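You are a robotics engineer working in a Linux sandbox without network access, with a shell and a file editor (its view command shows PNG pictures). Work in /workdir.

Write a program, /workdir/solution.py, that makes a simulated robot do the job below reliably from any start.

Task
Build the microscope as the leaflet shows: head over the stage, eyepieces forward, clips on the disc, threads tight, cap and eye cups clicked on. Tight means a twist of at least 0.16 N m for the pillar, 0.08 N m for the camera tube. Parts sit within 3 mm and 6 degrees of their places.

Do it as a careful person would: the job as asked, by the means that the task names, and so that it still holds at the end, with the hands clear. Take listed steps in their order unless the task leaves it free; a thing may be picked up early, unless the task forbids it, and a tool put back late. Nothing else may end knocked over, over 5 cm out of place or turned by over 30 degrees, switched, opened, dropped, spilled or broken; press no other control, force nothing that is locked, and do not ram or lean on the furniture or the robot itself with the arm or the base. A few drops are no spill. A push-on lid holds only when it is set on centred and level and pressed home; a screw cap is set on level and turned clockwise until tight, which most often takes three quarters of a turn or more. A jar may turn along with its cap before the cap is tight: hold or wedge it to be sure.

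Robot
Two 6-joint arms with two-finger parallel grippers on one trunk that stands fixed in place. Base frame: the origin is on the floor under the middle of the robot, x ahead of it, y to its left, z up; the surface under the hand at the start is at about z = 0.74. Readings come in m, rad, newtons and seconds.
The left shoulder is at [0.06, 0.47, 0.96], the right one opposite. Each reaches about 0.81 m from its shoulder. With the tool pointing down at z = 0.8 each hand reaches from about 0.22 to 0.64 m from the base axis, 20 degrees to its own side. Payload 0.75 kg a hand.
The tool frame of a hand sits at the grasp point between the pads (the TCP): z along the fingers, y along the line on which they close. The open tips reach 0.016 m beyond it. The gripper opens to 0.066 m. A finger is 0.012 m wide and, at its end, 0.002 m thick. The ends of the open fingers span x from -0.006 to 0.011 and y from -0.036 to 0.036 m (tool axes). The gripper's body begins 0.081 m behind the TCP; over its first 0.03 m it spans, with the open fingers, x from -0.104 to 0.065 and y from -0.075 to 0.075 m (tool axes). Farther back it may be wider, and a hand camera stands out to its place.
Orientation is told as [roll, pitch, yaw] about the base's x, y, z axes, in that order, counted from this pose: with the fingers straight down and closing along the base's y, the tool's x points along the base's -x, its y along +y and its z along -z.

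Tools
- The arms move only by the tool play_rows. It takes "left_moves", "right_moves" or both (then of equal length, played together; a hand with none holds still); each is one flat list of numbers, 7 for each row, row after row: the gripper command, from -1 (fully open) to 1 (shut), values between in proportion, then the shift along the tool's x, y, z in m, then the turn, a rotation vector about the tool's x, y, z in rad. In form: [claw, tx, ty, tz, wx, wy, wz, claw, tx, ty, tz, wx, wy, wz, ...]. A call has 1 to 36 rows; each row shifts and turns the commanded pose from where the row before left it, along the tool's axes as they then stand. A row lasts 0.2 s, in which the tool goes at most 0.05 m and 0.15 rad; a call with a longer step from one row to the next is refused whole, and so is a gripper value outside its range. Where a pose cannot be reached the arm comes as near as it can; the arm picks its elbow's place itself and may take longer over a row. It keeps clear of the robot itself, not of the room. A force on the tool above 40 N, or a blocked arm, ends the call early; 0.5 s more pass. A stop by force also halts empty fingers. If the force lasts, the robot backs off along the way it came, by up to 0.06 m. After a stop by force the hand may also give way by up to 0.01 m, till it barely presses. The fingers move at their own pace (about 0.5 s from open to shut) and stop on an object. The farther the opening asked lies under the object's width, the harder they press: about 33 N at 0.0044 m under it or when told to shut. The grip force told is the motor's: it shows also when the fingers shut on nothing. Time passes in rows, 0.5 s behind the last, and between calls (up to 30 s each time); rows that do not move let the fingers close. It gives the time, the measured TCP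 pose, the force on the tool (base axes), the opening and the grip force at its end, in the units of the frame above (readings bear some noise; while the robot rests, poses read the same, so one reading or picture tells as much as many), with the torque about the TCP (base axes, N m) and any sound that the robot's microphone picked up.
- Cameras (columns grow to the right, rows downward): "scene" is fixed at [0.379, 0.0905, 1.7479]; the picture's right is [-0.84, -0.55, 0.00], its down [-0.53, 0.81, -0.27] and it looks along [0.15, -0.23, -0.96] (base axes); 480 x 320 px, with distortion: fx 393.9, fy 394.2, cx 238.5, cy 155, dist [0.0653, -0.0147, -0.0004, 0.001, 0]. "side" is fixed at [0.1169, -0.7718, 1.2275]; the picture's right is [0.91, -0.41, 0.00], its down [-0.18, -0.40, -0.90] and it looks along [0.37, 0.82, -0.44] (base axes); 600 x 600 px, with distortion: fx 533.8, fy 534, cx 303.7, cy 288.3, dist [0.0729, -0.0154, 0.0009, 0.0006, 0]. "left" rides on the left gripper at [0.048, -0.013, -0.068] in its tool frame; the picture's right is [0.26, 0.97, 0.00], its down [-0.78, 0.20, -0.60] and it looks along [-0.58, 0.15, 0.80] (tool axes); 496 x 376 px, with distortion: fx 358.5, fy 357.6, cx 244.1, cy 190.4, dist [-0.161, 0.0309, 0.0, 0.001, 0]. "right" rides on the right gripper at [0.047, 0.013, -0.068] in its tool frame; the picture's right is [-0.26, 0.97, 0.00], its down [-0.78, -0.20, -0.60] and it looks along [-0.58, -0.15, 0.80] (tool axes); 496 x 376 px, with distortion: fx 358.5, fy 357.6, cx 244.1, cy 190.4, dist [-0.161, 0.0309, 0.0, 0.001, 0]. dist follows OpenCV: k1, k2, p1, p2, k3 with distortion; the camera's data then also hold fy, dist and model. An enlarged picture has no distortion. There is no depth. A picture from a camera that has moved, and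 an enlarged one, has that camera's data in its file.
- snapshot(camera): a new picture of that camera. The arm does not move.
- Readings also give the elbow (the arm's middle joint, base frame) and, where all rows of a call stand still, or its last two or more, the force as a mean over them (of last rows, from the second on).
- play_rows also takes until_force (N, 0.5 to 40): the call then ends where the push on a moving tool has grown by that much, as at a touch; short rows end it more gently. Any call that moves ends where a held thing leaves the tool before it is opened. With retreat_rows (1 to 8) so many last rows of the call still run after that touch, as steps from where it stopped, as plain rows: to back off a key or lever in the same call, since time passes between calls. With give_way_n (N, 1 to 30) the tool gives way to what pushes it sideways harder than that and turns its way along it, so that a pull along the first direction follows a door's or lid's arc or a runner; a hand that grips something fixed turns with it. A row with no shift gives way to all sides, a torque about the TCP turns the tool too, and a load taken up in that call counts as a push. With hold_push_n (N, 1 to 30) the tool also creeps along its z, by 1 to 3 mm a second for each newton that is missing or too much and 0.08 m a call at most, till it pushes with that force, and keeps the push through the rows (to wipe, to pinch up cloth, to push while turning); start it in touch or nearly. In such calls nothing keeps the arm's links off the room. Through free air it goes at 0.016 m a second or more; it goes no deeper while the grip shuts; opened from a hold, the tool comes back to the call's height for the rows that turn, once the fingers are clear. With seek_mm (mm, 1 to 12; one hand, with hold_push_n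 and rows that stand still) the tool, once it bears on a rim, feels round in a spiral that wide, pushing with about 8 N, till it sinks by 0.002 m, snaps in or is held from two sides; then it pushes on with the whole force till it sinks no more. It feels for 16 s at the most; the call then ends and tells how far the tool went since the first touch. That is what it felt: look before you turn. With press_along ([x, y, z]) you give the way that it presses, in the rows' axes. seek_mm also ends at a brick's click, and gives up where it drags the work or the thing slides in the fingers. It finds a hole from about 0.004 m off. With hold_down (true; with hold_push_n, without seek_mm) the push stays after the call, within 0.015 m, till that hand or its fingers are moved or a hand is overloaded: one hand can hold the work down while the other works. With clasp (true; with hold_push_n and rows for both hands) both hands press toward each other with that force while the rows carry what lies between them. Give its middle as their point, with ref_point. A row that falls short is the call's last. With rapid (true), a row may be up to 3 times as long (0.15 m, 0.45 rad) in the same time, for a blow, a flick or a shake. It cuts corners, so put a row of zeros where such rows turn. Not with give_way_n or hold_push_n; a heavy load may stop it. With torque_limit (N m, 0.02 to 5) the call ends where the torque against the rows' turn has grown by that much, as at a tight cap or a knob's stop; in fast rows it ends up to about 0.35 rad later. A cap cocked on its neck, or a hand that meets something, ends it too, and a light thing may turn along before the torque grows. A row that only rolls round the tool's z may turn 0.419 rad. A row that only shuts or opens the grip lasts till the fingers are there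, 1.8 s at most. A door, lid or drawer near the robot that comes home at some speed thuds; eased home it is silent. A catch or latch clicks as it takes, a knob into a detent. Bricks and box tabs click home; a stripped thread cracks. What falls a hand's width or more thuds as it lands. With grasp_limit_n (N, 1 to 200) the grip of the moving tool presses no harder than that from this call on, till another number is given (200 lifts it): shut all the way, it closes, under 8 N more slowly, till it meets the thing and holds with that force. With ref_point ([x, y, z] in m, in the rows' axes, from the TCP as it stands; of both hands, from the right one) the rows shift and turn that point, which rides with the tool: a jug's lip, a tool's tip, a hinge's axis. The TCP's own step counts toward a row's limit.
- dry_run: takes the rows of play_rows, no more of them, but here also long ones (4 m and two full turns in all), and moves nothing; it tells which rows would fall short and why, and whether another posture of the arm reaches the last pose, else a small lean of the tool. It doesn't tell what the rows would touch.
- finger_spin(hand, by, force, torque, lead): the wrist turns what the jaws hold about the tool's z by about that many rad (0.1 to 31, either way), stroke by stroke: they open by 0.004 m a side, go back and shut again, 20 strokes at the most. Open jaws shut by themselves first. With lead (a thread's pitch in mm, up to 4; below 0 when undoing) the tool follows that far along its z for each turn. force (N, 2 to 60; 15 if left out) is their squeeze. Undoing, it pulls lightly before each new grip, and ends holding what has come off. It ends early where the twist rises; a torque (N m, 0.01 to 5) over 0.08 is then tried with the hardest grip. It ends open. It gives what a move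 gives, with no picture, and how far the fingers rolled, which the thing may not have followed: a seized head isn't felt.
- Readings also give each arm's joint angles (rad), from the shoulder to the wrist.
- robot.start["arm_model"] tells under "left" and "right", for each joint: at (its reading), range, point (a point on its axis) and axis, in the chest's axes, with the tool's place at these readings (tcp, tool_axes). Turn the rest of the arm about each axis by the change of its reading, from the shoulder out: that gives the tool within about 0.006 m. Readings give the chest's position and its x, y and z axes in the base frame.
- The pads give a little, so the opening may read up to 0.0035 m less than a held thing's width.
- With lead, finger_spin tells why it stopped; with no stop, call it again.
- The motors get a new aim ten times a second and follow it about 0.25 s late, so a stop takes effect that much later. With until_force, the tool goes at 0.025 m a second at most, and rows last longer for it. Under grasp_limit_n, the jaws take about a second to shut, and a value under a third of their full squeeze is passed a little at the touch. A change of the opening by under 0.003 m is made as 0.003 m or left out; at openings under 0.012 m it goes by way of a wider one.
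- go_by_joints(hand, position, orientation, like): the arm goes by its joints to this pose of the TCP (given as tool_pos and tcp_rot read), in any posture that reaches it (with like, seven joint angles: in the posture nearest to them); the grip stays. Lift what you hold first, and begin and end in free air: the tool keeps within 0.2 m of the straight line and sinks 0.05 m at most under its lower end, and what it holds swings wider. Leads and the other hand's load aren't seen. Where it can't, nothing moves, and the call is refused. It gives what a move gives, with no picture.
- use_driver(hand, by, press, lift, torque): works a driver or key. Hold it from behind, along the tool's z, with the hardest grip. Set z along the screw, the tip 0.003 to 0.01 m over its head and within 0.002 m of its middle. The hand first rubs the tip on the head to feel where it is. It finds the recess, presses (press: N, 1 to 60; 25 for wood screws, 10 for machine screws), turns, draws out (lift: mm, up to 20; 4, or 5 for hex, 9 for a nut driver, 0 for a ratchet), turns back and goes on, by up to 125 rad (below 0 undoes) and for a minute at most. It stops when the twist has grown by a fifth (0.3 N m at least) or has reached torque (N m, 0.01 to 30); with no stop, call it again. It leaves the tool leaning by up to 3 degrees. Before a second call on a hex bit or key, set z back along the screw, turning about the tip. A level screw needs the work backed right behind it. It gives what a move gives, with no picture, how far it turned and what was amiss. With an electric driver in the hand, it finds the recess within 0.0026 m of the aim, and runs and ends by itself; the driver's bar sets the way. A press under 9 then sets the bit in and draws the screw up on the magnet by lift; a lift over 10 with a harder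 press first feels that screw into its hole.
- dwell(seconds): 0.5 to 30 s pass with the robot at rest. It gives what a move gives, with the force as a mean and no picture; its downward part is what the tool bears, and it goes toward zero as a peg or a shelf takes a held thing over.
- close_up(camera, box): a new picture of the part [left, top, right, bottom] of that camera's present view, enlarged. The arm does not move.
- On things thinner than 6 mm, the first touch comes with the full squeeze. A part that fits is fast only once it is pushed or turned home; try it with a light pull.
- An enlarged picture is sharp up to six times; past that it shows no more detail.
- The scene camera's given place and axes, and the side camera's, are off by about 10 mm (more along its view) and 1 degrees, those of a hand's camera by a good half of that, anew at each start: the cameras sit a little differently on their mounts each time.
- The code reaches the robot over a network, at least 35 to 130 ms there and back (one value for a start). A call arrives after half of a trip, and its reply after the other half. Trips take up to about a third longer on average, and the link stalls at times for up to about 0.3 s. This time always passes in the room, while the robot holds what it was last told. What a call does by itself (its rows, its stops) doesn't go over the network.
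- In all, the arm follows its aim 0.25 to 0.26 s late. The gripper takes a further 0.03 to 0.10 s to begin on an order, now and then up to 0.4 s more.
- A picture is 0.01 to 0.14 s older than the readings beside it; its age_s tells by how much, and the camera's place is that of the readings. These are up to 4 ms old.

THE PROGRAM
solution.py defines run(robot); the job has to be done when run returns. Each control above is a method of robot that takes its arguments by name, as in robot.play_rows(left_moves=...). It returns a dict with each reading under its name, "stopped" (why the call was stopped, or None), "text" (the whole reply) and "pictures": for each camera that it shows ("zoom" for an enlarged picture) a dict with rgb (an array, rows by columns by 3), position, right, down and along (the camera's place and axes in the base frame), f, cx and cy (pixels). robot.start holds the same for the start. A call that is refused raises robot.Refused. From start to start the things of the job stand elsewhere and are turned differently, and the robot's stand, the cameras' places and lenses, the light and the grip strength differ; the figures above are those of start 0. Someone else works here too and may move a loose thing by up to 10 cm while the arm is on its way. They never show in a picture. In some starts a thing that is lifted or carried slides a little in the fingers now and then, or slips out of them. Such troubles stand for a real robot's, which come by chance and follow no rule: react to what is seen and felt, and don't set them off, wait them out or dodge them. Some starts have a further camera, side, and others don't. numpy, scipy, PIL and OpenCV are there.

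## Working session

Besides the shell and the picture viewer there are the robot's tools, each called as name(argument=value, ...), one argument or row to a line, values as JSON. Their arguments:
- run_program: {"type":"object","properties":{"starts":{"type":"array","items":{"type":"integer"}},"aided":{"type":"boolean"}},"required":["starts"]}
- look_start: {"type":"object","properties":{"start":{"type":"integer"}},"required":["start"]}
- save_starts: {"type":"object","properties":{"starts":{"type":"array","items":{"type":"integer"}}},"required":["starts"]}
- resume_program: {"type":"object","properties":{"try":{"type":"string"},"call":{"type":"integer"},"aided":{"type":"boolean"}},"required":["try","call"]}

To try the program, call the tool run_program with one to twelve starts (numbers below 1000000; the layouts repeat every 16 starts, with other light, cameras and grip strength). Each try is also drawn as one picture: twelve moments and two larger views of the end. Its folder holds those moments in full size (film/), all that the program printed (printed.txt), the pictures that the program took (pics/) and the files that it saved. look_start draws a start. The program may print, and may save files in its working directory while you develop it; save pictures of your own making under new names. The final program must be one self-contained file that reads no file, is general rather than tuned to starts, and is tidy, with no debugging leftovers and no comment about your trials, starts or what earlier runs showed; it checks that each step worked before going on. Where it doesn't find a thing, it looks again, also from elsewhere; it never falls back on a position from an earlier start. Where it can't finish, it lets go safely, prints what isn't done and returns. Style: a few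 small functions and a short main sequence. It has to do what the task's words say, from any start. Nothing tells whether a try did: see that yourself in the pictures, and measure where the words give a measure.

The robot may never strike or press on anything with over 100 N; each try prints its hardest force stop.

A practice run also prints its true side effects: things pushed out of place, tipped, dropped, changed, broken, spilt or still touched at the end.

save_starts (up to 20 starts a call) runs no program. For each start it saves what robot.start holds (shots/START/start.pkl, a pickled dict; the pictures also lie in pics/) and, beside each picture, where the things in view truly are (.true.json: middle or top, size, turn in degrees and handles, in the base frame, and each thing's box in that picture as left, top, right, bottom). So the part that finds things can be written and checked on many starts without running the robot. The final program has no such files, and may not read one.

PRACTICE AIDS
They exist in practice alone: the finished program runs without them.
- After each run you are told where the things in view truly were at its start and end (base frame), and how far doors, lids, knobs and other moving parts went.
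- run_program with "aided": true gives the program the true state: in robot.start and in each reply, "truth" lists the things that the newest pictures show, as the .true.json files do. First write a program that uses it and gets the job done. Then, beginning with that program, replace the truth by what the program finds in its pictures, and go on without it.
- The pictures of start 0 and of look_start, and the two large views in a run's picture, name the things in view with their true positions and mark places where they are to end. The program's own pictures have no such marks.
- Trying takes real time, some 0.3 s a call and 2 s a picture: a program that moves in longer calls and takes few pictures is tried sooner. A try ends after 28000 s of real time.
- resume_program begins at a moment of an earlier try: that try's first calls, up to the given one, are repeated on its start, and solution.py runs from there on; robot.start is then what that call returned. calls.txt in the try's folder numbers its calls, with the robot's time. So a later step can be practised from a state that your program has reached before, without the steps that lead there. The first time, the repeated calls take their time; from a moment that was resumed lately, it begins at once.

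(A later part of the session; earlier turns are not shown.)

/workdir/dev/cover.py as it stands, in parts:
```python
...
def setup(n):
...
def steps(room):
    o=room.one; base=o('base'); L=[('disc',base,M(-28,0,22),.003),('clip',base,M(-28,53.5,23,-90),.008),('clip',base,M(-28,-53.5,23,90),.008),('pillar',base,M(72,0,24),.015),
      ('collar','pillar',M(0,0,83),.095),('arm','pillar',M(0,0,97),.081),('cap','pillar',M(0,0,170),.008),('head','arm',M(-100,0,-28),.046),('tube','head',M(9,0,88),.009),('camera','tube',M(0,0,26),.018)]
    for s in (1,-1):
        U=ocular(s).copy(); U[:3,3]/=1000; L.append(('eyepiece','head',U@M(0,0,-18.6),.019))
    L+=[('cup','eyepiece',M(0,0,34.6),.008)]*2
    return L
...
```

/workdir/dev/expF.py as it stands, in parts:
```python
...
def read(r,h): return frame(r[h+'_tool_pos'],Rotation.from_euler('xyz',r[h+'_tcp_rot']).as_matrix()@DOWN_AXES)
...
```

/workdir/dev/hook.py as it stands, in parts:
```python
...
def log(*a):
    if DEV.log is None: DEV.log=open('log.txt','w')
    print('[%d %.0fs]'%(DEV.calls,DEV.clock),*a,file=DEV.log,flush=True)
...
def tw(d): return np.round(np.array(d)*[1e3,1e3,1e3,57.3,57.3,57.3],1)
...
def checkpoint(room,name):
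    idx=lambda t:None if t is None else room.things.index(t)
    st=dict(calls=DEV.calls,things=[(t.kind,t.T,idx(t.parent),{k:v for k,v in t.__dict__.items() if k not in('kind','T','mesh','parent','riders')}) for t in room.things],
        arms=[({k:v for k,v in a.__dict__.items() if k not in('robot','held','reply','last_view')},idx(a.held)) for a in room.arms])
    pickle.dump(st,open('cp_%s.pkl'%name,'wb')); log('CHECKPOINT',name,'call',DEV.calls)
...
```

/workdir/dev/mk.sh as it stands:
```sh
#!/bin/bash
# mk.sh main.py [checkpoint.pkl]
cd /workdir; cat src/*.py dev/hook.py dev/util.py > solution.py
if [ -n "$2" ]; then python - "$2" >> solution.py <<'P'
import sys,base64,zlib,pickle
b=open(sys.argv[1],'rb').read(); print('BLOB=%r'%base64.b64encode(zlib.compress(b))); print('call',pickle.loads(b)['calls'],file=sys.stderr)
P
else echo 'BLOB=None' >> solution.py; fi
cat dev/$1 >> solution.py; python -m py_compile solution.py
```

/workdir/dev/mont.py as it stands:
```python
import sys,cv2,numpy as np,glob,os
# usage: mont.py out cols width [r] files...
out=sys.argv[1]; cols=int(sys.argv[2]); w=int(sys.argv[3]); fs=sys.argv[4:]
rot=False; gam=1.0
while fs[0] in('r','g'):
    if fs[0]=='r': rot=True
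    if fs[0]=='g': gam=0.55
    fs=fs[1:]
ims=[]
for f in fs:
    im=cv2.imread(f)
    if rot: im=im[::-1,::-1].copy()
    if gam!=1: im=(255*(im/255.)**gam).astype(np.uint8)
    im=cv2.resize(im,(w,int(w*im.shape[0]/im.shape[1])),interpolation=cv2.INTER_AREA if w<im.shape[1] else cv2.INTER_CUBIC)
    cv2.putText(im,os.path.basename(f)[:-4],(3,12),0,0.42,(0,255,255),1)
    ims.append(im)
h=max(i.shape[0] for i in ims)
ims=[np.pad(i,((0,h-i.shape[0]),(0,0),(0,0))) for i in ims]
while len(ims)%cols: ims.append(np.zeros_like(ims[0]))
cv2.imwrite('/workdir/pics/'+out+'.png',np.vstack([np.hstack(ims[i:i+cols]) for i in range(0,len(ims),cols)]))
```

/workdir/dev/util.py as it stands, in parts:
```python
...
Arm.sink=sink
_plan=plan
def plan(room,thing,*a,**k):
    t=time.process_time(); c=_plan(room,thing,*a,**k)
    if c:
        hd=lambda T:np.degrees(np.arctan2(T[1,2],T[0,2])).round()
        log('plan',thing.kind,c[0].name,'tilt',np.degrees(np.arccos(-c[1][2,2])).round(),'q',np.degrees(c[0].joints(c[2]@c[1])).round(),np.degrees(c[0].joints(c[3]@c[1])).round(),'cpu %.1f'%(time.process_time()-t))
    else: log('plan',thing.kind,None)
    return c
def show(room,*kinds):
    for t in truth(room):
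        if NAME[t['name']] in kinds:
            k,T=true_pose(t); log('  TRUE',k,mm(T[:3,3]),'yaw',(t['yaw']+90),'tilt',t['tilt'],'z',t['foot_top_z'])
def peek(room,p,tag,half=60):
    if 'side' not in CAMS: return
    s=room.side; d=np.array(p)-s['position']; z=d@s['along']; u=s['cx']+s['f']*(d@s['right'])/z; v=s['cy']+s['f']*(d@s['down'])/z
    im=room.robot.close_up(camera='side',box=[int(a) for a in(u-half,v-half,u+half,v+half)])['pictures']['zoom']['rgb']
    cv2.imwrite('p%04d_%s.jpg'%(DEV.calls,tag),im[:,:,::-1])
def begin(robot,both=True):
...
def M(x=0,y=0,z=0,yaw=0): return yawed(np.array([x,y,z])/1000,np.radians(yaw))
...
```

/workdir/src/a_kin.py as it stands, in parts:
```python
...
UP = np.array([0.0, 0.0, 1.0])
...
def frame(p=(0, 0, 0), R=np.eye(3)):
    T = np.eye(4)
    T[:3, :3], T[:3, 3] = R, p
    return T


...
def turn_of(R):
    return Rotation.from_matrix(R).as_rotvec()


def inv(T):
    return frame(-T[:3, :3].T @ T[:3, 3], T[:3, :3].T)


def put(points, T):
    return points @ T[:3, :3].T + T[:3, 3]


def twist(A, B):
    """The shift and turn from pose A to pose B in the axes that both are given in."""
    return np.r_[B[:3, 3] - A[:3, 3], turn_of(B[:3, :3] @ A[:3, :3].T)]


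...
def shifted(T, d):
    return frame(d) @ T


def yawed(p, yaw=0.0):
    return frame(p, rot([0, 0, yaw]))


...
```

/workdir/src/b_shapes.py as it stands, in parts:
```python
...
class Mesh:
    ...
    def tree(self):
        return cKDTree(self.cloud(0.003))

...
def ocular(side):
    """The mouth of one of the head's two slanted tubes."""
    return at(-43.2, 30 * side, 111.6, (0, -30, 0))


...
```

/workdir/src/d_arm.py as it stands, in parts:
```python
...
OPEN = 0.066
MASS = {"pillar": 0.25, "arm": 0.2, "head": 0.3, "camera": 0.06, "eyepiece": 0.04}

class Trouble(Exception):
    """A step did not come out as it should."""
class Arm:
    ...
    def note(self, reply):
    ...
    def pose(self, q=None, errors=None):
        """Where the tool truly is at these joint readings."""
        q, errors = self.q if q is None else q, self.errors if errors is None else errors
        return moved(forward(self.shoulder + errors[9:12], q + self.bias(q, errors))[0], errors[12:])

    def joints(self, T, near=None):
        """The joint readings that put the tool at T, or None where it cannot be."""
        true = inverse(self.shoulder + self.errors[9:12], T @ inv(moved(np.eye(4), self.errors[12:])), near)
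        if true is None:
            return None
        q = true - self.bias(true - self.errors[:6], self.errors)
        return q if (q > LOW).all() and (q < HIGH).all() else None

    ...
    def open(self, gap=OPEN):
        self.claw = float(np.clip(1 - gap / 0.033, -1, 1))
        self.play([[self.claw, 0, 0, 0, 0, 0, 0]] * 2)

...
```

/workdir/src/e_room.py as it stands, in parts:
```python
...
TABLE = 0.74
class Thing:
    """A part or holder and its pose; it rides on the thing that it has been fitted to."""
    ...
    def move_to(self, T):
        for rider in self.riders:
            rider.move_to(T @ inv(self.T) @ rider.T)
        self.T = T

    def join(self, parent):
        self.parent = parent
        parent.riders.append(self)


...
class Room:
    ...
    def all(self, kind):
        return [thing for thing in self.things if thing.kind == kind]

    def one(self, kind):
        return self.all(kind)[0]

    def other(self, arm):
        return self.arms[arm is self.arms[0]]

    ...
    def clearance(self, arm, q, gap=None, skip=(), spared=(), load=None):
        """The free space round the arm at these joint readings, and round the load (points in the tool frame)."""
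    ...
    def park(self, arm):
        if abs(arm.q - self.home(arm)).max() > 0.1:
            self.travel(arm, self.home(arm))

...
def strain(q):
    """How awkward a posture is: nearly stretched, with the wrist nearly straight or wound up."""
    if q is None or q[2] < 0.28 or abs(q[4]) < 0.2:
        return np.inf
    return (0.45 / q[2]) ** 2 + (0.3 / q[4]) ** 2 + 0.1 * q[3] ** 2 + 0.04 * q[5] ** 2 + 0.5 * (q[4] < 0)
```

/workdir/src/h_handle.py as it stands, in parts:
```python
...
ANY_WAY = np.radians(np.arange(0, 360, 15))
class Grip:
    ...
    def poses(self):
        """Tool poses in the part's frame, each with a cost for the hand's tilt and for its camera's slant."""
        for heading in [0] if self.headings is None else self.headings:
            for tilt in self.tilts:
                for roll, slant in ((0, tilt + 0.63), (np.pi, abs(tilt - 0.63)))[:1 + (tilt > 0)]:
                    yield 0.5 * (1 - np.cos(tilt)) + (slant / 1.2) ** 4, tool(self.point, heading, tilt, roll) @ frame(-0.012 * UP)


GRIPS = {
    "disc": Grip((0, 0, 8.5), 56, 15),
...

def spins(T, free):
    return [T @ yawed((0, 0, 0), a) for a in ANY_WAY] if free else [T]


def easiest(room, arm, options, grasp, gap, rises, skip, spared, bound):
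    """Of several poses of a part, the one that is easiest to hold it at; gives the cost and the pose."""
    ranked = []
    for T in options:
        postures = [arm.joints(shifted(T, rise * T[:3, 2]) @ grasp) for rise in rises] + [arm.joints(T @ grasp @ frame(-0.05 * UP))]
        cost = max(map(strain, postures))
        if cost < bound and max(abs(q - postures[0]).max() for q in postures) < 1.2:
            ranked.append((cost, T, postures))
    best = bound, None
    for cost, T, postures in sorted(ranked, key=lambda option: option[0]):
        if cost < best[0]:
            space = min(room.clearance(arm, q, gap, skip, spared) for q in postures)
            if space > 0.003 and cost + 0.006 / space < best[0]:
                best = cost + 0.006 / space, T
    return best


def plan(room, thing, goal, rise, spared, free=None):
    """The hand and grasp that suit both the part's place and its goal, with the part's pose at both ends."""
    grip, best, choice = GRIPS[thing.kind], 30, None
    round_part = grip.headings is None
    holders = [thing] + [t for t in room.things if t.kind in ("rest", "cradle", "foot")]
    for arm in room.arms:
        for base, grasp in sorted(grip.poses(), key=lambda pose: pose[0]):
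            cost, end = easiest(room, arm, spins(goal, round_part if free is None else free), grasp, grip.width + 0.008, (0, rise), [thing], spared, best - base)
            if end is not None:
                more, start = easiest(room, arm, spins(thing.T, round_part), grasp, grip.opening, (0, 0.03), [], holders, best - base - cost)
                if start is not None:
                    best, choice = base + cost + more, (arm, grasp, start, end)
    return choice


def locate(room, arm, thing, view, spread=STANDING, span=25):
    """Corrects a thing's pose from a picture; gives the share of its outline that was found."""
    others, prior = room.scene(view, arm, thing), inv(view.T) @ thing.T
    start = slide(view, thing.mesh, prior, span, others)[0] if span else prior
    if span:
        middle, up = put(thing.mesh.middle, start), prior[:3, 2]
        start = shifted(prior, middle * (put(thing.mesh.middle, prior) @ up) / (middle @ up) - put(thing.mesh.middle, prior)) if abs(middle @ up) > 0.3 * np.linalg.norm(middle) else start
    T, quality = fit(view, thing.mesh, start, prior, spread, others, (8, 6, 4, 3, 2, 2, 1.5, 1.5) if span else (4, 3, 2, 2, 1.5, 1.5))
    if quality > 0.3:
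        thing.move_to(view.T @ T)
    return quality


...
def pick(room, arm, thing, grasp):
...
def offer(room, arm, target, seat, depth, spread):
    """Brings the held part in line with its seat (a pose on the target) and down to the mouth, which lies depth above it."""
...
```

View /workdir/start0/pics/000_side.png

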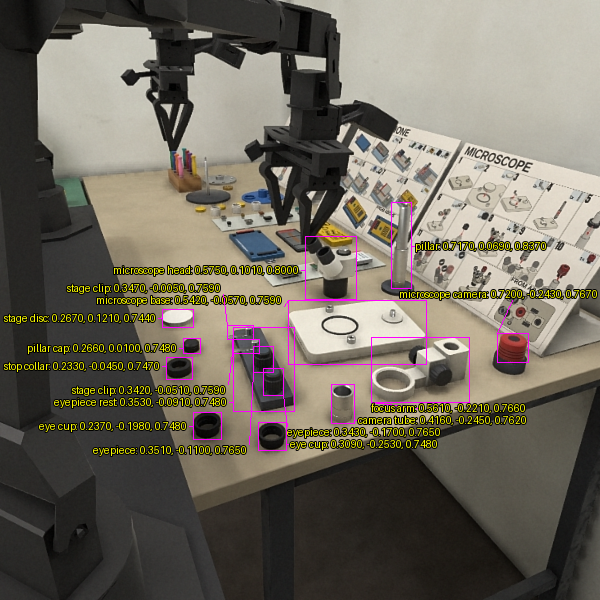

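```bash
cd /workdir; ls runs runs/024* pics | head -150; cat runs/024*/log.txt | tail -40
```

```text
pics:
a.png
all_scene.png
all_side.png
b.png
g
h0.png
h1.png
h2.png
h3.png

runs:
002_start4
003_start4
004_start20
005_start4
006_start13
006_start4
007_start10
007_start13
007_start4
008_start3
009_start4
010_start4
011_start4
012_start4
013_start4
014_start4
015_start4
016_start4
017_start4
018_start4
019_start4
020_start4
021_start4
022_start12
023_start4
024_start4

runs/024_start4:
calls.txt
cp_collar.pkl
film
film.png
log.txt
p0239_mouth.jpg
p0261_in.jpg
p0267_endcollar.jpg
p0299_mouth.jpg
p0312_in.jpg
pics
printed.txt
solution.py
trace.pkl
v000.jpg
v001.jpg
v002.jpg
v003.jpg
v004.jpg
v005.jpg
v006.jpg
v007.jpg
v008.jpg
v009.jpg
v010.jpg
v011.jpg
views.pkl
[229 362s]  run_up off [ 0.3 -1.6 -1. ] F [8.  7.  1.3]
[231 364s]  feed 2 miss [-3.3  1.5 -7.5] [ 0.2 -0.1  0.3] F [7.5 6.9 1.6]
[232 364s]  hold collar v5 q0.81 [ 0.   0.  -0.   0.1 -0.2  0. ] gap 36.1
[232 364s]  locate pillar v5 q0.79 [-0.  -0.1 -0.2  0.  -0.  -0. ] at [580.1 -56.8 767. ]
[238 369s]  feed 6 miss [-0.2 -0.1  0.9] [ 0.1 -0.1  0.5] F [6.2 7.1 0.5]
[241 369s]   TRUE collar [580. -56. 938.] yaw 190.0 tilt 1 z [0.938, 0.953]
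[241 369s]   TRUE pillar [580. -57. 767.] yaw 63.0 tilt 0 z [0.767, 0.945]
[253 378s]  sink 12 of 16.0 got 21.6 [ -0.7  -1.2 -21.6   0.6  -0.9  -0.5] F [3.9 4.3 1.4]
[254 380s]  down [-0.2 -0.7 36.8 -0.6  0.5 -0.3] [-0.8 -0.9  0.2] [-0.03  0.   -0.01]
[255 382s]  down [-0.  -0.4 12.2 -0.2  0.2 -0.4] [0.2 0.  1.7] [-0.03  0.09 -0.03]
[256 383s]  down [-0.2 -0.6 -0.2 -0.2  0.3 -0.5] [0.1 0.3 3.1] [-0.08  0.08 -0.06]
[258 384s]  sink 2 of 10.0 got 0.6 [ 0.8  0.2 -0.6  0.1 -0.4  0. ] F [-3.4 -2.3  9.1]
[260 384s]   TRUE collar [580. -57. 852.] yaw 190.0 tilt 1 z [0.852, 0.866]
[260 384s]   TRUE pillar [580. -57. 767.] yaw 63.0 tilt 0 z [0.767, 0.945]
[264 388s]  locate collar v6 q0.92 [ 0.4 -0.  -0.3 -0.2  0.  -0. ] at [580.5 -56.9 851.7]
[264 388s] SEAT [ 0.4  0.  -0.3 -0.3  0.  -0. ]
[266 388s]   TRUE collar [580. -57. 852.] yaw 189.0 tilt 0 z [0.852, 0.866]
[266 388s]   TRUE pillar [580. -57. 767.] yaw 63.0 tilt 0 z [0.767, 0.945]
[267 388s] CHECKPOINT collar call 267
[267 388s] plan arm right tilt 30.0 q [  34.   53.   76.  -27.   22. -141.] [  44.   57.   42.  -15.   50. -157.] cpu 0.4
[270 393s]  locate arm v7 q0.78 [ 1.7 -0.4 -0.3 -0.   0.   0.6] at [ 587.6 -195.   739.7]
[271 395s]  run_up off [ 0.1 -0.2 -3.5] F [-3.7 -2.2  0.9]
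[272 395s]  locate arm v8 q0.75 [ 0.1 -0.4  0.  -0.1 -0.   0. ] at [ 587.8 -195.4  739.7]
[281 403s]  feed 8 miss [0.8 0.3 0.3] [-0.3 -0.4  0.1] F [-3.7 -2.3  1.1]
[284 407s]  hold arm v9 q0.75 [-0.9 -0.2 -0.  -0.   0.2  0.2] gap 39.8
[284 407s] lifted F [-0.1  0.2 -6.1] [ 0.07 -0.14  0.01] lag [-0.01  0.04  0.06  0.   -0.11  0.    0.02  0.14  0.29  0.   -0.09  0.  ]
[286 407s]   TRUE arm [ 585.3 -194.5  762. ] yaw 14.0 tilt 1 z [0.762, 0.816]
[288 412s]  hold arm v10 q0.67 [-0.   0.1  0.   0.2  0.  -0. ] gap 39.8
[288 412s]  locate pillar v10 q0.81 [ 0.1 -0.2  0.2  0.   0.  -0. ] at [580.2 -57.  767.2]
[290 415s]  run_up off [-0.5 -0.8 -7.5] F [ 8.4  7.4 -2.3]
[290 415s]  feed 0 miss [-5.5  1.4 -7.4] [ 0.4 -0.4  0.4] F [ 8.4  7.4 -2.3]
[291 415s]  hold arm v11 q0.72 [-0.   0.   0.1  0.1  0.  -0. ] gap 39.8
[291 415s]  locate pillar v11 q0.00 [0. 0. 0. 0. 0. 0.] at [580.2 -57.  767.2]
[298 420s]  feed 7 miss [-0.6 -0.1 -0.3] [ 0.4 -0.5  0.7] F [ 7.5  8.2 -1.7]
[301 420s]   TRUE arm [580.8 -56.3 938. ] yaw 25.0 tilt 1 z [0.938, 0.992]
[301 420s]   TRUE pillar [580. -57. 767.] yaw 63.0 tilt 0 z [0.767, 0.945]
[309 427s]  sink 8 of 16.0 got 4.8 [-1.  -1.4 -4.8  0.9 -1.1 -0.5] F [2.9 4.  3.8]
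[311 427s]   TRUE arm [579.8 -56.3 932. ] yaw 25.0 tilt 1 z [0.932, 0.986]
[311 427s]   TRUE pillar [580. -57. 767.] yaw 63.0 tilt 0 z [0.767, 0.945]
[312 427s] swing -28.869461167255533
```

```bash
cd /workdir; python dev/tr.py 024_start4 288 312; python dev/mont.py a 3 400 runs/024_start4/p0299_mouth.jpg runs/024_start4/p0312_in.jpg runs/024_start4/v010.jpg runs/024_start4/v011.jpg runs/024_start4/v008.jpg runs/024_start4/v009.jpg; cat dev/tr.py; tail -25 runs/024_start4/printed.txt | cut -c1-300
```

```text
import pickle,sys,numpy as np
np.set_printoptions(precision=2,suppress=True,linewidth=200,floatmode='fixed',sign=' ')
T=pickle.load(open(sys.argv[1]+'/trace.pkl','rb')); a,b=int(sys.argv[2]),int(sys.argv[3])
for p,t in zip(T,T[1:]):
    if a<=t[0]<=b: print(t[0],t[3],'dcmd',np.degrees(t[4]-p[4])[:5],'dq',np.degrees(t[5]-p[5])[:5],'q-c',np.degrees(t[5]-t[4])[:5],'dp',np.round(1e3*(t[6]-p[6])[:3,3],1),t[7].round(0))
Traceback (most recent call last):
  File "solution.py", line 1039, in run
    try: main(robot)
         ~~~~^^^^^^^
  File "solution.py", line 1145, in main
    step(room,o('arm'),P,M(0,0,99),.072,(),free=True)
    ~~~~^^^^^^^^^^^^^^^^^^^^^^^^^^^^^^^^^^^^^^^^^^^^^
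  File "solution.py", line 1128, in step
    arm.line(*[T@yawed((0,0,0),b)@inv(arm.hold) for b in np.linspace(0,a,8)[1:]]); show(room,'arm'); log(arm.force,arm.torque)
    ~~~~~~~~^^^^^^^^^^^^^^^^^^^^^^^^^^^^^^^^^^^^^^^^^^^^^^^^^^^^^^^^^^^^^^^^^^^^^
  File "solution.py", line 494, in line
    raise Trouble(f"a place is out of the {self.name} arm's reach")
<run_path>.Trouble: a place is out of the right arm's reachTraceback (most recent call last):
  File "/workdir/dev/tr.py", line 3, in <module>
    T=pickle.load(open(sys.argv[1]+'/trace.pkl','rb')); a,b=int(sys.argv[2]),int(sys.argv[3])
                  ~~~~^^^^^^^^^^^^^^^^^^^^^^^^^^^^^^^
FileNotFoundError: [Errno 2] No such file or directory: '024_start4/trace.pkl'
```

View /workdir/pics/a.png

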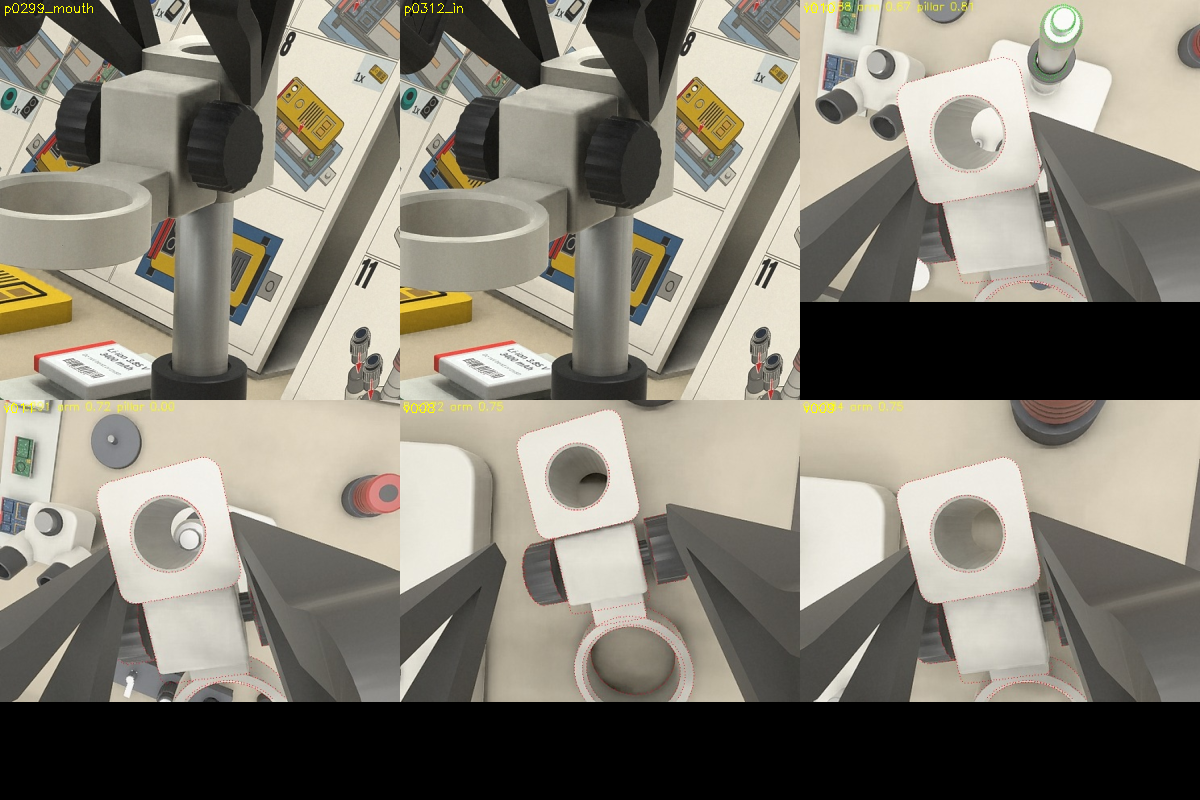

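```bash
cd /workdir; python dev/tr.py runs/024_start4 280 312; cat runs/024_start4/calls.txt | tail -5
```

```text
280 1 dcmd [-0.08  0.38 -0.43  0.15  0.02] dq [-0.12  0.26 -0.40  0.08 -0.01] q-c [-0.00  0.43  0.56  0.43 -0.04] dp [ 2.00 -0.10 -0.30] [-4.00 -3.00  1.00]
281 1 dcmd [-0.02  0.34 -0.25 -0.07 -0.09] dq [ 0.00  0.40 -0.23  0.00  0.00] q-c [ 0.02  0.49  0.58  0.51  0.05] dp [ 0.20  0.10 -2.70] [-4.00 -2.00  1.00]
282 6 dcmd [ 0.00  0.00  0.00  0.00  0.00] dq [-0.05  0.09 -0.10 -0.16 -0.19] q-c [-0.02  0.59  0.48  0.35 -0.14] dp [ 1.00  0.10 -0.00] [-2.00 -1.00  3.00]
283 8 dcmd [-0.12 -5.95 -0.68  2.82  3.54] dq [-0.02 -2.72 -0.37  2.95  3.45] q-c [ 0.07  3.83  0.80  0.48 -0.24] dp [-1.10  0.10 23.70] [-0.00  0.00 -6.00]
287 15 dcmd [ 16.76   0.36 -33.46   5.77  35.82] dq [ 16.57  -3.18 -32.05   5.30  35.22] q-c [-0.11  0.29  2.21  0.00 -0.84] dp [-67.10 156.50 187.20] [-6.00 -6.00 -5.00]
289 5 dcmd [ -6.27  10.47 -21.13   3.67   9.53] dq [ -6.07  10.07 -20.09   3.46   8.87] q-c [ 0.09 -0.11  3.25 -0.21 -1.50] dp [ 60.70 -21.00  10.00] [-7.00 -6.00 -5.00]
290 5 dcmd [-0.27 -1.85  0.92  0.11 -1.47] dq [-0.40  1.76 -0.82  0.11 -0.56] q-c [-0.04  3.50  1.52 -0.21 -0.59] dp [  6.10   0.00 -13.50] [ 8.00  7.00 -2.00]
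292 1 dcmd [ 0.18 -0.93  2.13 -0.21 -1.13] dq [ 0.15 -0.19  0.52 -0.16 -0.27] q-c [-0.06  4.23 -0.09 -0.16  0.26] dp [-1.10  0.70 -0.80] [ 8.00  8.00 -1.00]
293 1 dcmd [ 0.17 -0.63  1.48 -0.18 -0.80] dq [ 0.12 -0.95  2.06 -0.16 -1.04] q-c [-0.11  3.91  0.49 -0.14  0.02] dp [-2.10 -0.60 -1.50] [ 8.00  7.00 -1.00]
294 1 dcmd [ 0.11 -0.05  0.33 -0.10 -0.26] dq [ 0.15 -0.15  0.54 -0.17 -0.35] q-c [-0.07  3.81  0.69 -0.21 -0.07] dp [-1.00  0.80 -1.30] [ 8.00  8.00 -1.00]
295 1 dcmd [ 0.05 -0.05  0.29 -0.05 -0.22] dq [ 0.06 -0.08  0.09 -0.00 -0.00] q-c [-0.06  3.78  0.48 -0.16  0.15] dp [-0.60  0.30  0.40] [ 8.00  7.00 -1.00]
296 1 dcmd [-0.00  0.03  0.14 -0.02 -0.17] dq [ 0.02 -0.07  0.25 -0.01 -0.30] q-c [-0.04  3.68  0.59 -0.16  0.02] dp [ 0.10  0.40 -0.40] [ 8.00  8.00 -1.00]
297 1 dcmd [ 0.00 -0.12  0.42 -0.03 -0.29] dq [ 0.01  0.02  0.34 -0.04 -0.23] q-c [-0.03  3.82  0.51 -0.17  0.07] dp [-0.10 -0.00 -2.20] [ 8.00  8.00 -2.00]
298 1 dcmd [ 0.03 -0.26  0.67 -0.06 -0.39] dq [ 0.00 -0.11  0.44 -0.02 -0.33] q-c [-0.06  3.97  0.28 -0.13  0.14] dp [-0.10 -0.00 -1.20] [ 8.00  8.00 -2.00]
302 1 dcmd [ 0.00 -0.21  0.92 -0.08 -0.69] dq [-0.01 -0.21  0.75 -0.06 -0.65] q-c [-0.07  3.97  0.10 -0.12  0.18] dp [ 0.20 -0.10 -1.60] [ 8.00  8.00 -1.00]
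303 1 dcmd [ 0.00 -0.19  0.88 -0.08 -0.68] dq [ 0.00 -0.29  0.98 -0.04 -0.62] q-c [-0.06  3.87  0.20 -0.08  0.24] dp [-0.50 -0.40 -2.40] [ 7.00  7.00 -2.00]
304 1 dcmd [ 0.00 -0.17  0.85 -0.08 -0.66] dq [ 0.01 -0.34  0.88 -0.10 -0.63] q-c [-0.05  3.70  0.22 -0.10  0.26] dp [-0.30 -0.30 -1.00] [ 7.00  7.00 -2.00]
305 1 dcmd [ 0.00 -0.15  0.82 -0.08 -0.64] dq [-0.01 -0.16  0.31 -0.07 -0.32] q-c [-0.06  3.69 -0.28 -0.10  0.58] dp [ 0.30 -0.10  0.30] [ 5.00  5.00 -0.00]
306 1 dcmd [ 0.00 -0.14  0.79 -0.08 -0.63] dq [ 0.05 -0.30  0.65 -0.10 -0.53] q-c [-0.01  3.53 -0.42 -0.11  0.69] dp [-0.40  0.10 -0.10] [ 4.00  5.00  2.00]
307 1 dcmd [ 0.00 -0.12  0.76 -0.08 -0.62] dq [-0.00 -0.34  0.70 -0.02 -0.59] q-c [-0.01  3.31 -0.48 -0.05  0.71] dp [-0.10 -0.10  0.10] [ 4.00  5.00  2.00]
308 1 dcmd [ 0.00 -0.11  0.73 -0.08 -0.61] dq [ 0.01 -0.41  0.91 -0.18 -0.74] q-c [-0.00  3.00 -0.31 -0.15  0.58] dp [-0.00 -0.40 -0.20] [ 3.00  4.00  3.00]
309 1 dcmd [ 0.00 -0.10  0.71 -0.08 -0.59] dq [ 0.01 -0.41  0.82 -0.13 -0.72] q-c [ 0.01  2.69 -0.20 -0.20  0.45] dp [-0.10 -0.20  0.20] [ 3.00  4.00  4.00]
308 426.2 s play_rows
309 427.0 s play_rows
310 427.1 s snapshot
311 427.1 s snapshot
312 427.2 s close_up
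```

```bash
cd /workdir; sed -i 's/"arm": 0.2, /"arm": 0.35, /' src/d_arm.py
cat >> dev/util.py <<'E'
def to_mouth(room,thing,target,seat,depth,spread=[.003,.003,.002,.004,.004,.01],free=None):
    arm,grasp,start,end=plan(room,thing,target.T@seat,depth+.012,[target],free)
    room.park(room.other(arm)); thing.T=start; seat=inv(target.T)@end
    pick(room,arm,thing,grasp)
    log('lifted F',arm.force,arm.torque,'lag',np.degrees(arm.lag).ravel())
    goal,axis=offer(room,arm,target,seat,depth,spread)
    arm.goal,arm.axis=goal,axis
    show(room,thing.kind,target.kind); checkpoint(room,'mouth_'+thing.kind)
    return arm,goal,axis
def seek(arm,axis,force,mm_=3,rows=10):
    T=arm.pose(); o=dict(seek_mm=mm_) if mm_ else {}
    r=arm.robot.play_rows(**{arm.name+'_moves':[arm.claw,0,0,0,0,0,0]*rows},hold_push_n=force,press_along=(-axis@T[:3,:3]).tolist(),**o); arm.note(r)
    log('seek',force,mm_,tw(twist(T,arm.pose())),arm.force,arm.torque)
E
cat > dev/m6.py <<'E'
def main(robot):
    room=begin(robot); o=room.one; base=o('base'); P=o('pillar')
    arm,goal,axis=to_mouth(room,o('arm'),P,M(0,0,99),.072,free=True)
    seek(arm,axis,8); show(room,'arm','pillar','base'); log(tw(twist(goal,arm.pose())))
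    seek(arm,axis,8); show(room,'arm','pillar','base'); log(tw(twist(goal,arm.pose())))
    peek(room,(goal@arm.hold)[:3,3],'in')
E
bash dev/mk.sh m6.py runs/024_start4/cp_collar.pkl
```

```text
call 267
```

resume_program(
  try="024_start4",
  call=267,
  aided=true,
)

```text
start 4: the program crashed; ended at 415 s after 21 calls; force stops 0; side effects: scope arm is still touched; picture: runs/025_start4/film.png
truly, at the start (base frame, m): microscope base middle [0.507, -0.052, 0.759], turned -94.0 degrees; stage disc middle [0.266, 0.066, 0.744], turned -88.0 degrees; stage clip middle [0.339, 0.054, 0.759], turned 174.0 degrees; stage clip middle [0.335, 0.008, 0.759], turned 174.0 degrees; stop collar middle [0.266, -0.06, 0.747], turned -91.0 degrees; focus arm middle [0.532, -0.208, 0.766], turned -76.0 degrees; microscope head middle [0.523, 0.112, 0.8], turned -93.0 degrees; eyepiece middle [0.345, -0.051, 0.765], turned -96.0 degrees; eyepiece middle [0.339, -0.111, 0.765], turned -96.0 degrees; microscope camera middle [0.656, -0.223, 0.767], turned -93.0 degrees; pillar middle [0.661, 0.095, 0.837], turned -53.0 degrees; pillar cap middle [0.359, -0.184, 0.748], turned -83.0 degrees; eye cup middle [0.239, -0.165, 0.748], turned -67.0 degrees; eye cup middle [0.253, -0.246, 0.748], turned -98.0 degrees; camera tube middle [0.367, -0.259, 0.762], turned -97.0 degrees; eyepiece rest middle [0.347, -0.031, 0.748], turned -96.0 degrees
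truly, at the end (base frame, m): microscope base middle [0.508, -0.052, 0.759], turned -94.0 degrees; stage disc middle [0.266, 0.066, 0.744], turned -88.0 degrees; stage clip middle [0.339, 0.054, 0.759], turned 174.0 degrees; stage clip middle [0.335, 0.008, 0.759], turned 174.0 degrees; stop collar middle [0.58, -0.057, 0.859], turned 100.0 degrees; focus arm middle [0.531, -0.08, 0.974], turned -64.0 degrees; microscope head middle [0.523, 0.112, 0.8], turned -93.0 degrees; eyepiece middle [0.345, -0.051, 0.765], turned -96.0 degrees; eyepiece middle [0.339, -0.111, 0.765], turned -96.0 degrees; microscope camera middle [0.656, -0.223, 0.767], turned -93.0 degrees; pillar middle [0.58, -0.057, 0.856], turned -27.0 degrees; pillar cap middle [0.359, -0.184, 0.748], turned -83.0 degrees; eye cup middle [0.239, -0.165, 0.748], turned -67.0 degrees; eye cup middle [0.253, -0.246, 0.748], turned -98.0 degrees; camera tube middle [0.367, -0.259, 0.762], turned -97.0 degrees; camera rest middle [0.656, -0.223, 0.75], turned -93.0 degrees
Traceback (most recent call last):
  File "solution.py", line 1039, in run
    try: main(robot)
         ~~~~^^^^^^^
  File "solution.py", line 1156, in main
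    arm,goal,axis=to_mouth(room,o('arm'),P,M(0,0,99),.072,free=True)
                  ~~~~~~~~^^^^^^^^^^^^^^^^^^^^^^^^^^^^^^^^^^^^^^^^^^
  File "solution.py", line 1145, in to_mouth
    goal,axis=offer(room,arm,target,seat,depth,spread)
              ~~~~~^^^^^^^^^^^^^^^^^^^^^^^^^^^^^^^^^^^
  File "solution.py", line 938, in offer
    arm.run_up(goal(depth + 0.0015), -axis, 0.015)
    ~~~~~~~~~~^^^^^^^^^^^^^^^^^^^^^^^^^^^^^^^^^^^^
  File "solution.py", line 1119, in run_up
    r=_ru(s,goal,direction,distance,*a); log(' run_up off',mm(s.pose()[:3,3]-(goal[:3,3]-distance*s.course[0])),'F',s.force); return r
  File "solution.py", line 505, in run_up
    return self.line(*[shifted(goal, -d * line) for d in (distance + 0.01, distance)], pace=0.006, learn=True)
           ~~~~~~~~~^^^^^^^^^^^^^^^^^^^^^^^^^^^^^^^^^^^^^^^^^^^^^^^^^^^^^^^^^^^^^^^^^^^^^^^^^^^^^^^^^^^^^^^^^^
  File "solution.py", line 494, in line
    raise Trouble(f"a place is out of the {self.name} arm's reach")
<run_path>.Trouble: a place is out of the right arm's reach
```

```bash
cd /workdir; cat runs/025_start4/log.txt; python dev/tr.py runs/025_start4 280 312
```

```text
[268 0s] plan arm right tilt 30.0 q [  34.   53.   76.  -27.   22. -141.] [  44.   57.   42.  -15.   50. -157.] cpu 0.8
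[271 393s]  locate arm v0 q0.78 [ 1.9 -0.7 -0.6 -0.   0.   0.6] at [ 587.8 -195.3  739.4]
[272 396s]  run_up off [ 0.6 -1.2 -3.4] F [-4.1 -1.5  1.1]
[273 396s]  locate arm v1 q0.75 [ 0.  -0.1  0.2 -0.1  0.  -0. ] at [ 587.8 -195.3  739.6]
[282 403s]  feed 8 miss [0.6 0.8 0.5] [-0.1 -0.4 -0. ] F [-4.  -3.2  0.5]
[285 407s]  hold arm v2 q0.70 [ 0.2  0.1 -0.2  0.6 -1.8  0.1] gap 39.8
[285 407s] lifted F [-0.2 -0.8 -6.3] [ 0.06 -0.12  0.03] lag [-0.01 -0.    0.1   0.   -0.11  0.   -0.02  0.14  0.36  0.   -0.15  0.  ]
[287 412s]  hold arm v3 q0.65 [ 0.4  0.2  0.   0.3 -0.5 -0. ] gap 39.8
[287 412s]  locate pillar v3 q0.81 [ 0.2  0.2  0.9 -0.   0.   0. ] at [580.3 -56.6 767.8]
280 1 dcmd [-0.14  0.37 -0.43  0.23  0.00] dq [-0.15  0.26 -0.31  0.06 -0.04] q-c [ 0.14  0.53  0.54 -0.10  0.06] dp [ 1.70 -0.50 -0.70] [-3.00 -2.00  1.00]
281 1 dcmd [-0.07  0.37 -0.38  0.09 -0.02] dq [-0.09  0.46 -0.61  0.22  0.04] q-c [ 0.12  0.62  0.31  0.02  0.12] dp [ 2.20  0.60 -1.30] [-5.00 -2.00  2.00]
282 1 dcmd [-0.08  0.32 -0.22 -0.02 -0.12] dq [-0.13  0.32 -0.14  0.22  0.04] q-c [ 0.07  0.62  0.39  0.26  0.28] dp [ 0.30 -1.00 -2.60] [-4.00 -3.00  0.00]
283 6 dcmd [ 0.00  0.00  0.00  0.00 -0.00] dq [-0.05  0.04 -0.06 -0.28 -0.34] q-c [ 0.02  0.66  0.33 -0.02 -0.06] dp [ 1.40  0.30  0.60] [-3.00 -1.00  3.00]
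284 7 dcmd [-0.03 -6.21 -0.98  2.47  3.59] dq [-0.02 -2.93 -0.49  2.93  3.15] q-c [ 0.03  3.93  0.82  0.44 -0.49] dp [  1.00   1.50  27.50] [-0.00 -1.00 -6.00]
286 15 dcmd [ 16.49   2.51 -37.49   7.18  39.88] dq [ 16.17  -1.02 -36.29   6.88  39.44] q-c [-0.30  0.40  2.02  0.14 -0.93] dp [-67.10 155.40 185.60] [-5.00 -6.00 -5.00]
288 11 dcmd [ -6.19  12.62 -23.31   3.45  10.10] dq [ -5.80  12.96 -23.61   3.09  10.18] q-c [ 0.09  0.74  1.72 -0.23 -0.85] dp [ 60.20 -18.60  -2.50] [-6.00 -5.00 -5.00]
```

```bash
cd /workdir; cat dev/cover.py dev/lib.py; ls shots; ls shots/0 shots/0/pics; python - <<'E'
import json
t=json.load(open('/workdir/shots/0/pics/000_scene.true.json')); print(type(t)); print(t if isinstance(t,dict) and len(str(t))<1500 else str(t)[:1500])
E
```

```text
exec(open('dev/lib.py').read())
import json
class Fake:
    def __init__(s,n): s.start=pickle.load(open('shots/%d/start.pkl'%n,'rb'))
def M(x=0,y=0,z=0,yaw=0): return yawed(np.array([x,y,z])/1000,np.radians(yaw))
def setup(n):
    room=Room(Fake(n)); tr={}
    for f in glob.glob('shots/%d/pics/*.true.json'%n):
        j=json.load(open(f)); j=j if isinstance(j,list) else j.get('things',j.get('truth'))
        for t in j:
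            if t['name'] in NAME: tr[(t['name'],tuple(t['centre']))]=t
    room.things=true_things(tr.values())
    for a in room.arms: a.q=room.home(a); a.reading=a.pose()
    return room
def steps(room):
    o=room.one; base=o('base'); L=[('disc',base,M(-28,0,22),.003),('clip',base,M(-28,53.5,23,-90),.008),('clip',base,M(-28,-53.5,23,90),.008),('pillar',base,M(72,0,24),.015),
      ('collar','pillar',M(0,0,83),.095),('arm','pillar',M(0,0,97),.081),('cap','pillar',M(0,0,170),.008),('head','arm',M(-100,0,-28),.046),('tube','head',M(9,0,88),.009),('camera','tube',M(0,0,26),.018)]
    for s in (1,-1):
        U=ocular(s).copy(); U[:3,3]/=1000; L.append(('eyepiece','head',U@M(0,0,-18.6),.019))
    L+=[('cup','eyepiece',M(0,0,34.6),.008)]*2
    return L
if __name__=='__main__':
  for n in map(int,sys.argv[1:]):
    room=setup(n); out=[]; used=[]
    for kind,target,seat,depth in steps(room):
        c=[t for t in room.all(kind) if t.parent is None]
        if not c: out.append(kind+':missing'); continue
        thing=c[0]
        if isinstance(target,str):
            target=[t for t in room.all(target) if not(kind=='cup' and t.riders)]
            if not target: continue
            target=target[0]
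        ch=plan(room,thing,target.T@seat,depth+.012,[target],True if kind in('arm',) else None)
        if ch:
            arm,g,s,e=ch; qs=arm.joints(s@g),arm.joints(e@g)
            out.append('%s:%s%d%s%s%s(%.1f)'%(kind[:3],arm.name[0].upper(),round(np.degrees(np.arccos(-g[2,2]))),'^' if g[2,0]>.01 else '','f' if qs[0][4]<0 else '','F' if qs[1][4]<0 else '',max(map(strain,qs))))
        else: out.append(kind[:3]+':NONE')
        thing.move_to(target.T@seat); thing.join(target)
    print(n,' '.join(out),flush=True)
import glob,sys
exec(''.join(open(f).read() for f in sorted(glob.glob('/workdir/src/*.py')))+open('/workdir/dev/hook.py').read())
0
1
10
11
12
13
14
15
2
3
4
5
6
7
8
9
shots/0:
pics
start.pkl

shots/0/pics:
000_left.json
000_left.png
000_left.true.json
000_right.json
000_right.png
000_right.true.json
000_scene.json
000_scene.png
000_scene.true.json
000_side.json
000_side.png
000_side.true.json
<class 'dict'>
{'time_s': 0.0, 'things': [{'name': 'microscope base', 'centre': [0.542, -0.057, 0.759], 'size': [0.15, 0.21, 0.039], 'yaw': -98.0, 'tilt': 0, 'foot_top_z': [0.74, 0.779], 'box': [170, 134, 265, 226]}, {'name': 'stage disc', 'centre': [0.267, 0.121, 0.744], 'size': [0.056, 0.056, 0.009], 'yaw': -103.0, 'tilt': 0, 'foot_top_z': [0.74, 0.749], 'box': [260, 291, 277, 314]}, {'name': 'stage clip', 'centre': [0.347, -0.005, 0.759], 'size': [0.044, 0.013, 0.022], 'yaw': 173.0, 'tilt': 0, 'foot_top_z': [0.748, 0.77], 'box': [263, 231, 279, 245]}, {'name': 'stage clip', 'centre': [0.342, -0.051, 0.759], 'size': [0.044, 0.013, 0.022], 'yaw': 173.0, 'tilt': 0, 'foot_top_z': [0.748, 0.77], 'box': [275, 216, 291, 231]}, {'name': 'stop collar', 'centre': [0.233, -0.045, 0.747], 'size': [0.038, 0.038, 0.014], 'yaw': -81.0, 'tilt': 0, 'foot_top_z': [0.74, 0.754], 'box':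 [311, 242, 322, 252]}, {'name': 'focus arm', 'centre': [0.561, -0.221, 0.766], 'size': [0.072, 0.152, 0.052], 'yaw': -92.0, 'tilt': 0, 'foot_top_z': [0.74, 0.792], 'box': [219, 100, 272, 147]}, {'name': 'microscope head', 'centre': [0.575, 0.101, 0.8], 'size': [0.096, 0.09, 0.119], 'yaw': -93.0, 'tilt': 0, 'foot_top_z': [0.74, 0.859], 'box': [146, 201, 191, 246]}, {'name': 'eyepiece', 'centre': [0.351, -0.11, 0.765], 'size': [0.03, 0.03, 0.043], 'yaw': -97.0, 'tilt': 0, 'foot_top_z': [0.744, 0.787], 'box': [286, 195, 300, 207]}, {'name': 'eyepiece', 'centre': [0.343, -0.17, 0.765], 'size': [0.03, 0.03, 0.043], 'yaw': -97.0, 
```

```bash
cd /workdir; python - <<'E'
import re
s=open('src/h_handle.py').read()
a=s.index('def spins('); b=s.index('def locate(')
new='''def spins(T, free):
    return [T @ yawed((0, 0, 0), a) for a in ANY_WAY] if free else [T]


class Station:
    """A place where a part is taken or left: its possible poses, and how high it rises above them."""

    def __init__(self, room, thing, poses, rise, spared, taking):
        self.room, self.thing, self.poses, self.rise, self.spared, self.taking = room, thing, poses, rise, spared, taking
        self.known = {}

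    def rate(self, way):
        """The cost of the easiest pose for this hand and grasp, and that pose."""
        if way not in self.known:
            arm, grip, ranked, best = way.arm, GRIPS[self.thing.kind], [], (np.inf, None)
            for T in self.poses:
                postures = [arm.joints(T @ way.grasp)]
                if strain(postures[0]) < 8:
                    postures += [arm.joints(U, postures[0]) for U in (shifted(T, self.rise * T[:3, 2]) @ way.grasp, T @ way.grasp @ frame(-0.05 * UP))]
                    if max(map(strain, postures)) < 8 and max(abs(q - postures[0]).max() for q in postures) < 1.2:
                        ranked.append((max(map(strain, postures)), T, postures))
            gap, skip = (grip.opening, []) if self.taking else (grip.width + 0.008, [self.thing])
            for cost, T, postures in sorted(ranked, key=lambda option: option[0]):
                if cost < best[0]:
                    space = min(self.room.clearance(arm, q, gap, skip, self.spared) for q in postures)
                    if space > 0.003 and cost + 0.006 / space < best[0]:
                        best = cost + 0.006 / space, T
            self.known[way] = best
        return self.known[way]


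def source(room, thing):
    holders = [thing] + [t for t in room.things if t.kind in ("rest", "cradle", "foot")]
    return Station(room, thing, spins(thing.T, GRIPS[thing.kind].headings is None), 0.03, holders, True)


def best_way(ways, start, end, bound=12):
    """The cheapest way from one station to another, with its cost."""
    best = bound, None
    for way in ways:
        if way.cost < best[0] and way.cost + end.rate(way)[0] < best[0]:
            best = min(best, (way.cost + end.rate(way)[0] + start.rate(way)[0], way), key=lambda option: option[0])
    return best


def spots(room, thing):
    """Free places on the table for a part."""
    rng, others = np.random.default_rng(len(room.things)), [t for t in room.things if t is not thing]
    heading = turn_of(room.one("base").T[:3, :3])[2]
    for _ in range(1500):
        T = yawed((rng.uniform(0.26, 0.68), rng.uniform(-0.26, 0.14), TABLE), heading + rng.uniform(-1.3, 1.3))
        points = put(thing.mesh.coarse, T)
        if points[:, 1].min() > -0.28 and room.space(points + 0.02 * UP, np.zeros(len(points)), []) > 0.015 \\
                and min(t.mesh.tree.query(put(points, inv(t.T)), distance_upper_bound=0.02)[0].min() for t in others) > 0.02:
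            yield T


def plan(room, thing, goal):
    """The way to take a part and the station to bring it to: the goal, or a spot where it can be taken anew."""
    ways = sorted((Way(arm, cost, grasp) for arm in room.arms for cost, grasp in GRIPS[thing.kind].poses()), key=lambda way: way.cost)
    start = source(room, thing)
    cost, way = best_way(ways, start, goal)
    best = cost, way, goal
    if cost > 5:
        first, last = (sorted(ways, key=lambda way: way.cost + station.rate(way)[0])[:12] for station in (start, goal))
        for T in itertools.islice(spots(room, thing), 60):
            stand_in = Thing(thing.kind, T)
            onward = best_way(last, source(room, stand_in), goal, best[0] - 1.5)
            if onward[1] is not None:
                spot = Station(room, thing, spins(T, GRIPS[thing.kind].headings is None), 0.03, [thing], False)
                cost, way = best_way(first, start, spot, 8)
                if way is not None and max(onward[0], cost - 1.5) + 1.5 < best[0]:
                    best = max(onward[0], cost - 1.5) + 1.5, way, spot
    if best[1] is None:
        raise Trouble(f"no hand can bring the {thing.kind} to its place")
    thing.T = start.rate(best[1])[1]
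    return best[1:]


'''
s=s[:a]+new+s[b:]
s=s.replace('''GRIPS = {''','''class Way:
    """A hand and its grasp (the tool's pose in the part's frame)."""

    def __init__(self, arm, cost, grasp):
        self.arm, self.cost, self.grasp = arm, cost, grasp


GRIPS = {''')
open('src/h_handle.py','w').write(s)
s=open('src/e_room.py').read()
s=s.replace("q[2] < 0.28 or abs(q[4]) < 0.2","q[2] < 0.36 or abs(q[4]) < 0.2").replace("(0.45 / q[2]) ** 2","(0.6 / q[2]) ** 2")
open('src/e_room.py','w').write(s)
s=open('dev/hook.py').read()
a=s.index('_plan=plan'); 
s=s[:a]+'''_plan=plan
def way_text(way,*Ts):
    g=way.grasp; qs=[way.arm.joints(T@g) for T in Ts]
    return '%s%d%s h%d '%(way.arm.name[0].upper(),round(np.degrees(np.arccos(-g[2,2]))),'^' if g[2,0]>.01 else '',np.degrees(np.arctan2(g[1,2],g[0,2])) if g[2,2]>-.999 else 999)+' '.join(str(np.degrees(q).round().astype(int)) for q in qs)
def plan(room,thing,goal):
    t=time.process_time(); way,st=_plan(room,thing,goal)
    log('plan',thing.kind,'direct' if st is goal else 'SPOT',way_text(way,thing.T,st.rate(way)[1]),'cost %.1f cpu %.1f'%(st.rate(way)[0],time.process_time()-t))
    return way,st
'''
open('dev/hook.py','w').write(s)
s=open('dev/cover.py').read()
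a=s.index('def steps')
s=s[:a]+'''def steps(room):
    o=room.one; base=o('base'); L=[('disc',base,M(-28,0,22),.003),('clip',base,M(-28,54,23,-90),.008),('clip',base,M(-28,-54,23,90),.008),('pillar',base,M(71.8,0,27),.012),
      ('collar','pillar',M(0,0,85),.086),('arm','pillar',M(0,0,99),.072),('cap','pillar',M(0,0,171),.007),('head','arm',M(-100,0,-28),.046),('tube','head',M(15.8,0,90.5),.009),('camera','tube',M(0,0,24),.02)]
    for s in (1,-1):
        U=ocular(s).copy(); U[:3,3]/=1000; L.append(('eyepiece','head',U@M(0,0,-19),.019))
    L+=[('cup','eyepiece',M(0,0,35),.008)]*2
    return L
if __name__=='__main__':
  for n in map(int,sys.argv[1:]):
    room=setup(n); out=[]; t0=time.time()
    for kind,target,seat,depth in steps(room):
        c=[t for t in room.all(kind) if t.parent is None]
        if not c: out.append(kind+':missing'); continue
        thing=c[0]
        if isinstance(target,str):
            target=[t for t in room.all(target) if not(kind=='cup' and t.riders)]
            if not target: continue
            target=target[0]
        goal=Station(room,thing,spins(target.T@seat,GRIPS[kind].headings is None or kind=='arm'),depth+.028,[target],False)
        txt=kind[:3]+':'
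        try:
          for k in range(3):
            way,st=_plan(room,thing,goal); e=st.rate(way)[1]; qs=way.arm.joints(thing.T@way.grasp),way.arm.joints(e@way.grasp)
            txt+=way_text(way).split()[0]+('f' if qs[0][4]<0 else '')+('F' if qs[1][4]<0 else '')
            if st is goal: txt+='(%.1f)'%st.rate(way)[0]; break
            txt+='>'; thing.T=e
        except Trouble: txt+='NONE'
        out.append(txt)
        thing.move_to(target.T@seat); thing.join(target)
    print(n,' '.join(out),'%.0fs'%(time.time()-t0),flush=True)
'''
open('dev/cover.py','w').write(s)
E
(python dev/cover.py 0 1 2 3 4 5 6 7 > /tmp/c1 2>&1 & python dev/cover.py 8 9 10 11 12 13 14 15 > /tmp/c2 2>&1; wait); cat /tmp/c1 /tmp/c2
```

```text
Traceback (most recent call last):
  File "/workdir/dev/cover.py", line 33, in <module>
    ch=plan(room,thing,target.T@seat,depth+.012,[target],True if kind in('arm',) else None)
TypeError: plan() takes 3 positional arguments but 6 were given
Traceback (most recent call last):
  File "/workdir/dev/cover.py", line 33, in <module>
    ch=plan(room,thing,target.T@seat,depth+.012,[target],True if kind in('arm',) else None)
TypeError: plan() takes 3 positional arguments but 6 were givenTraceback (most recent call last):
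  File "<stdin>", line 98, in <module>
ValueError: substring not found
```

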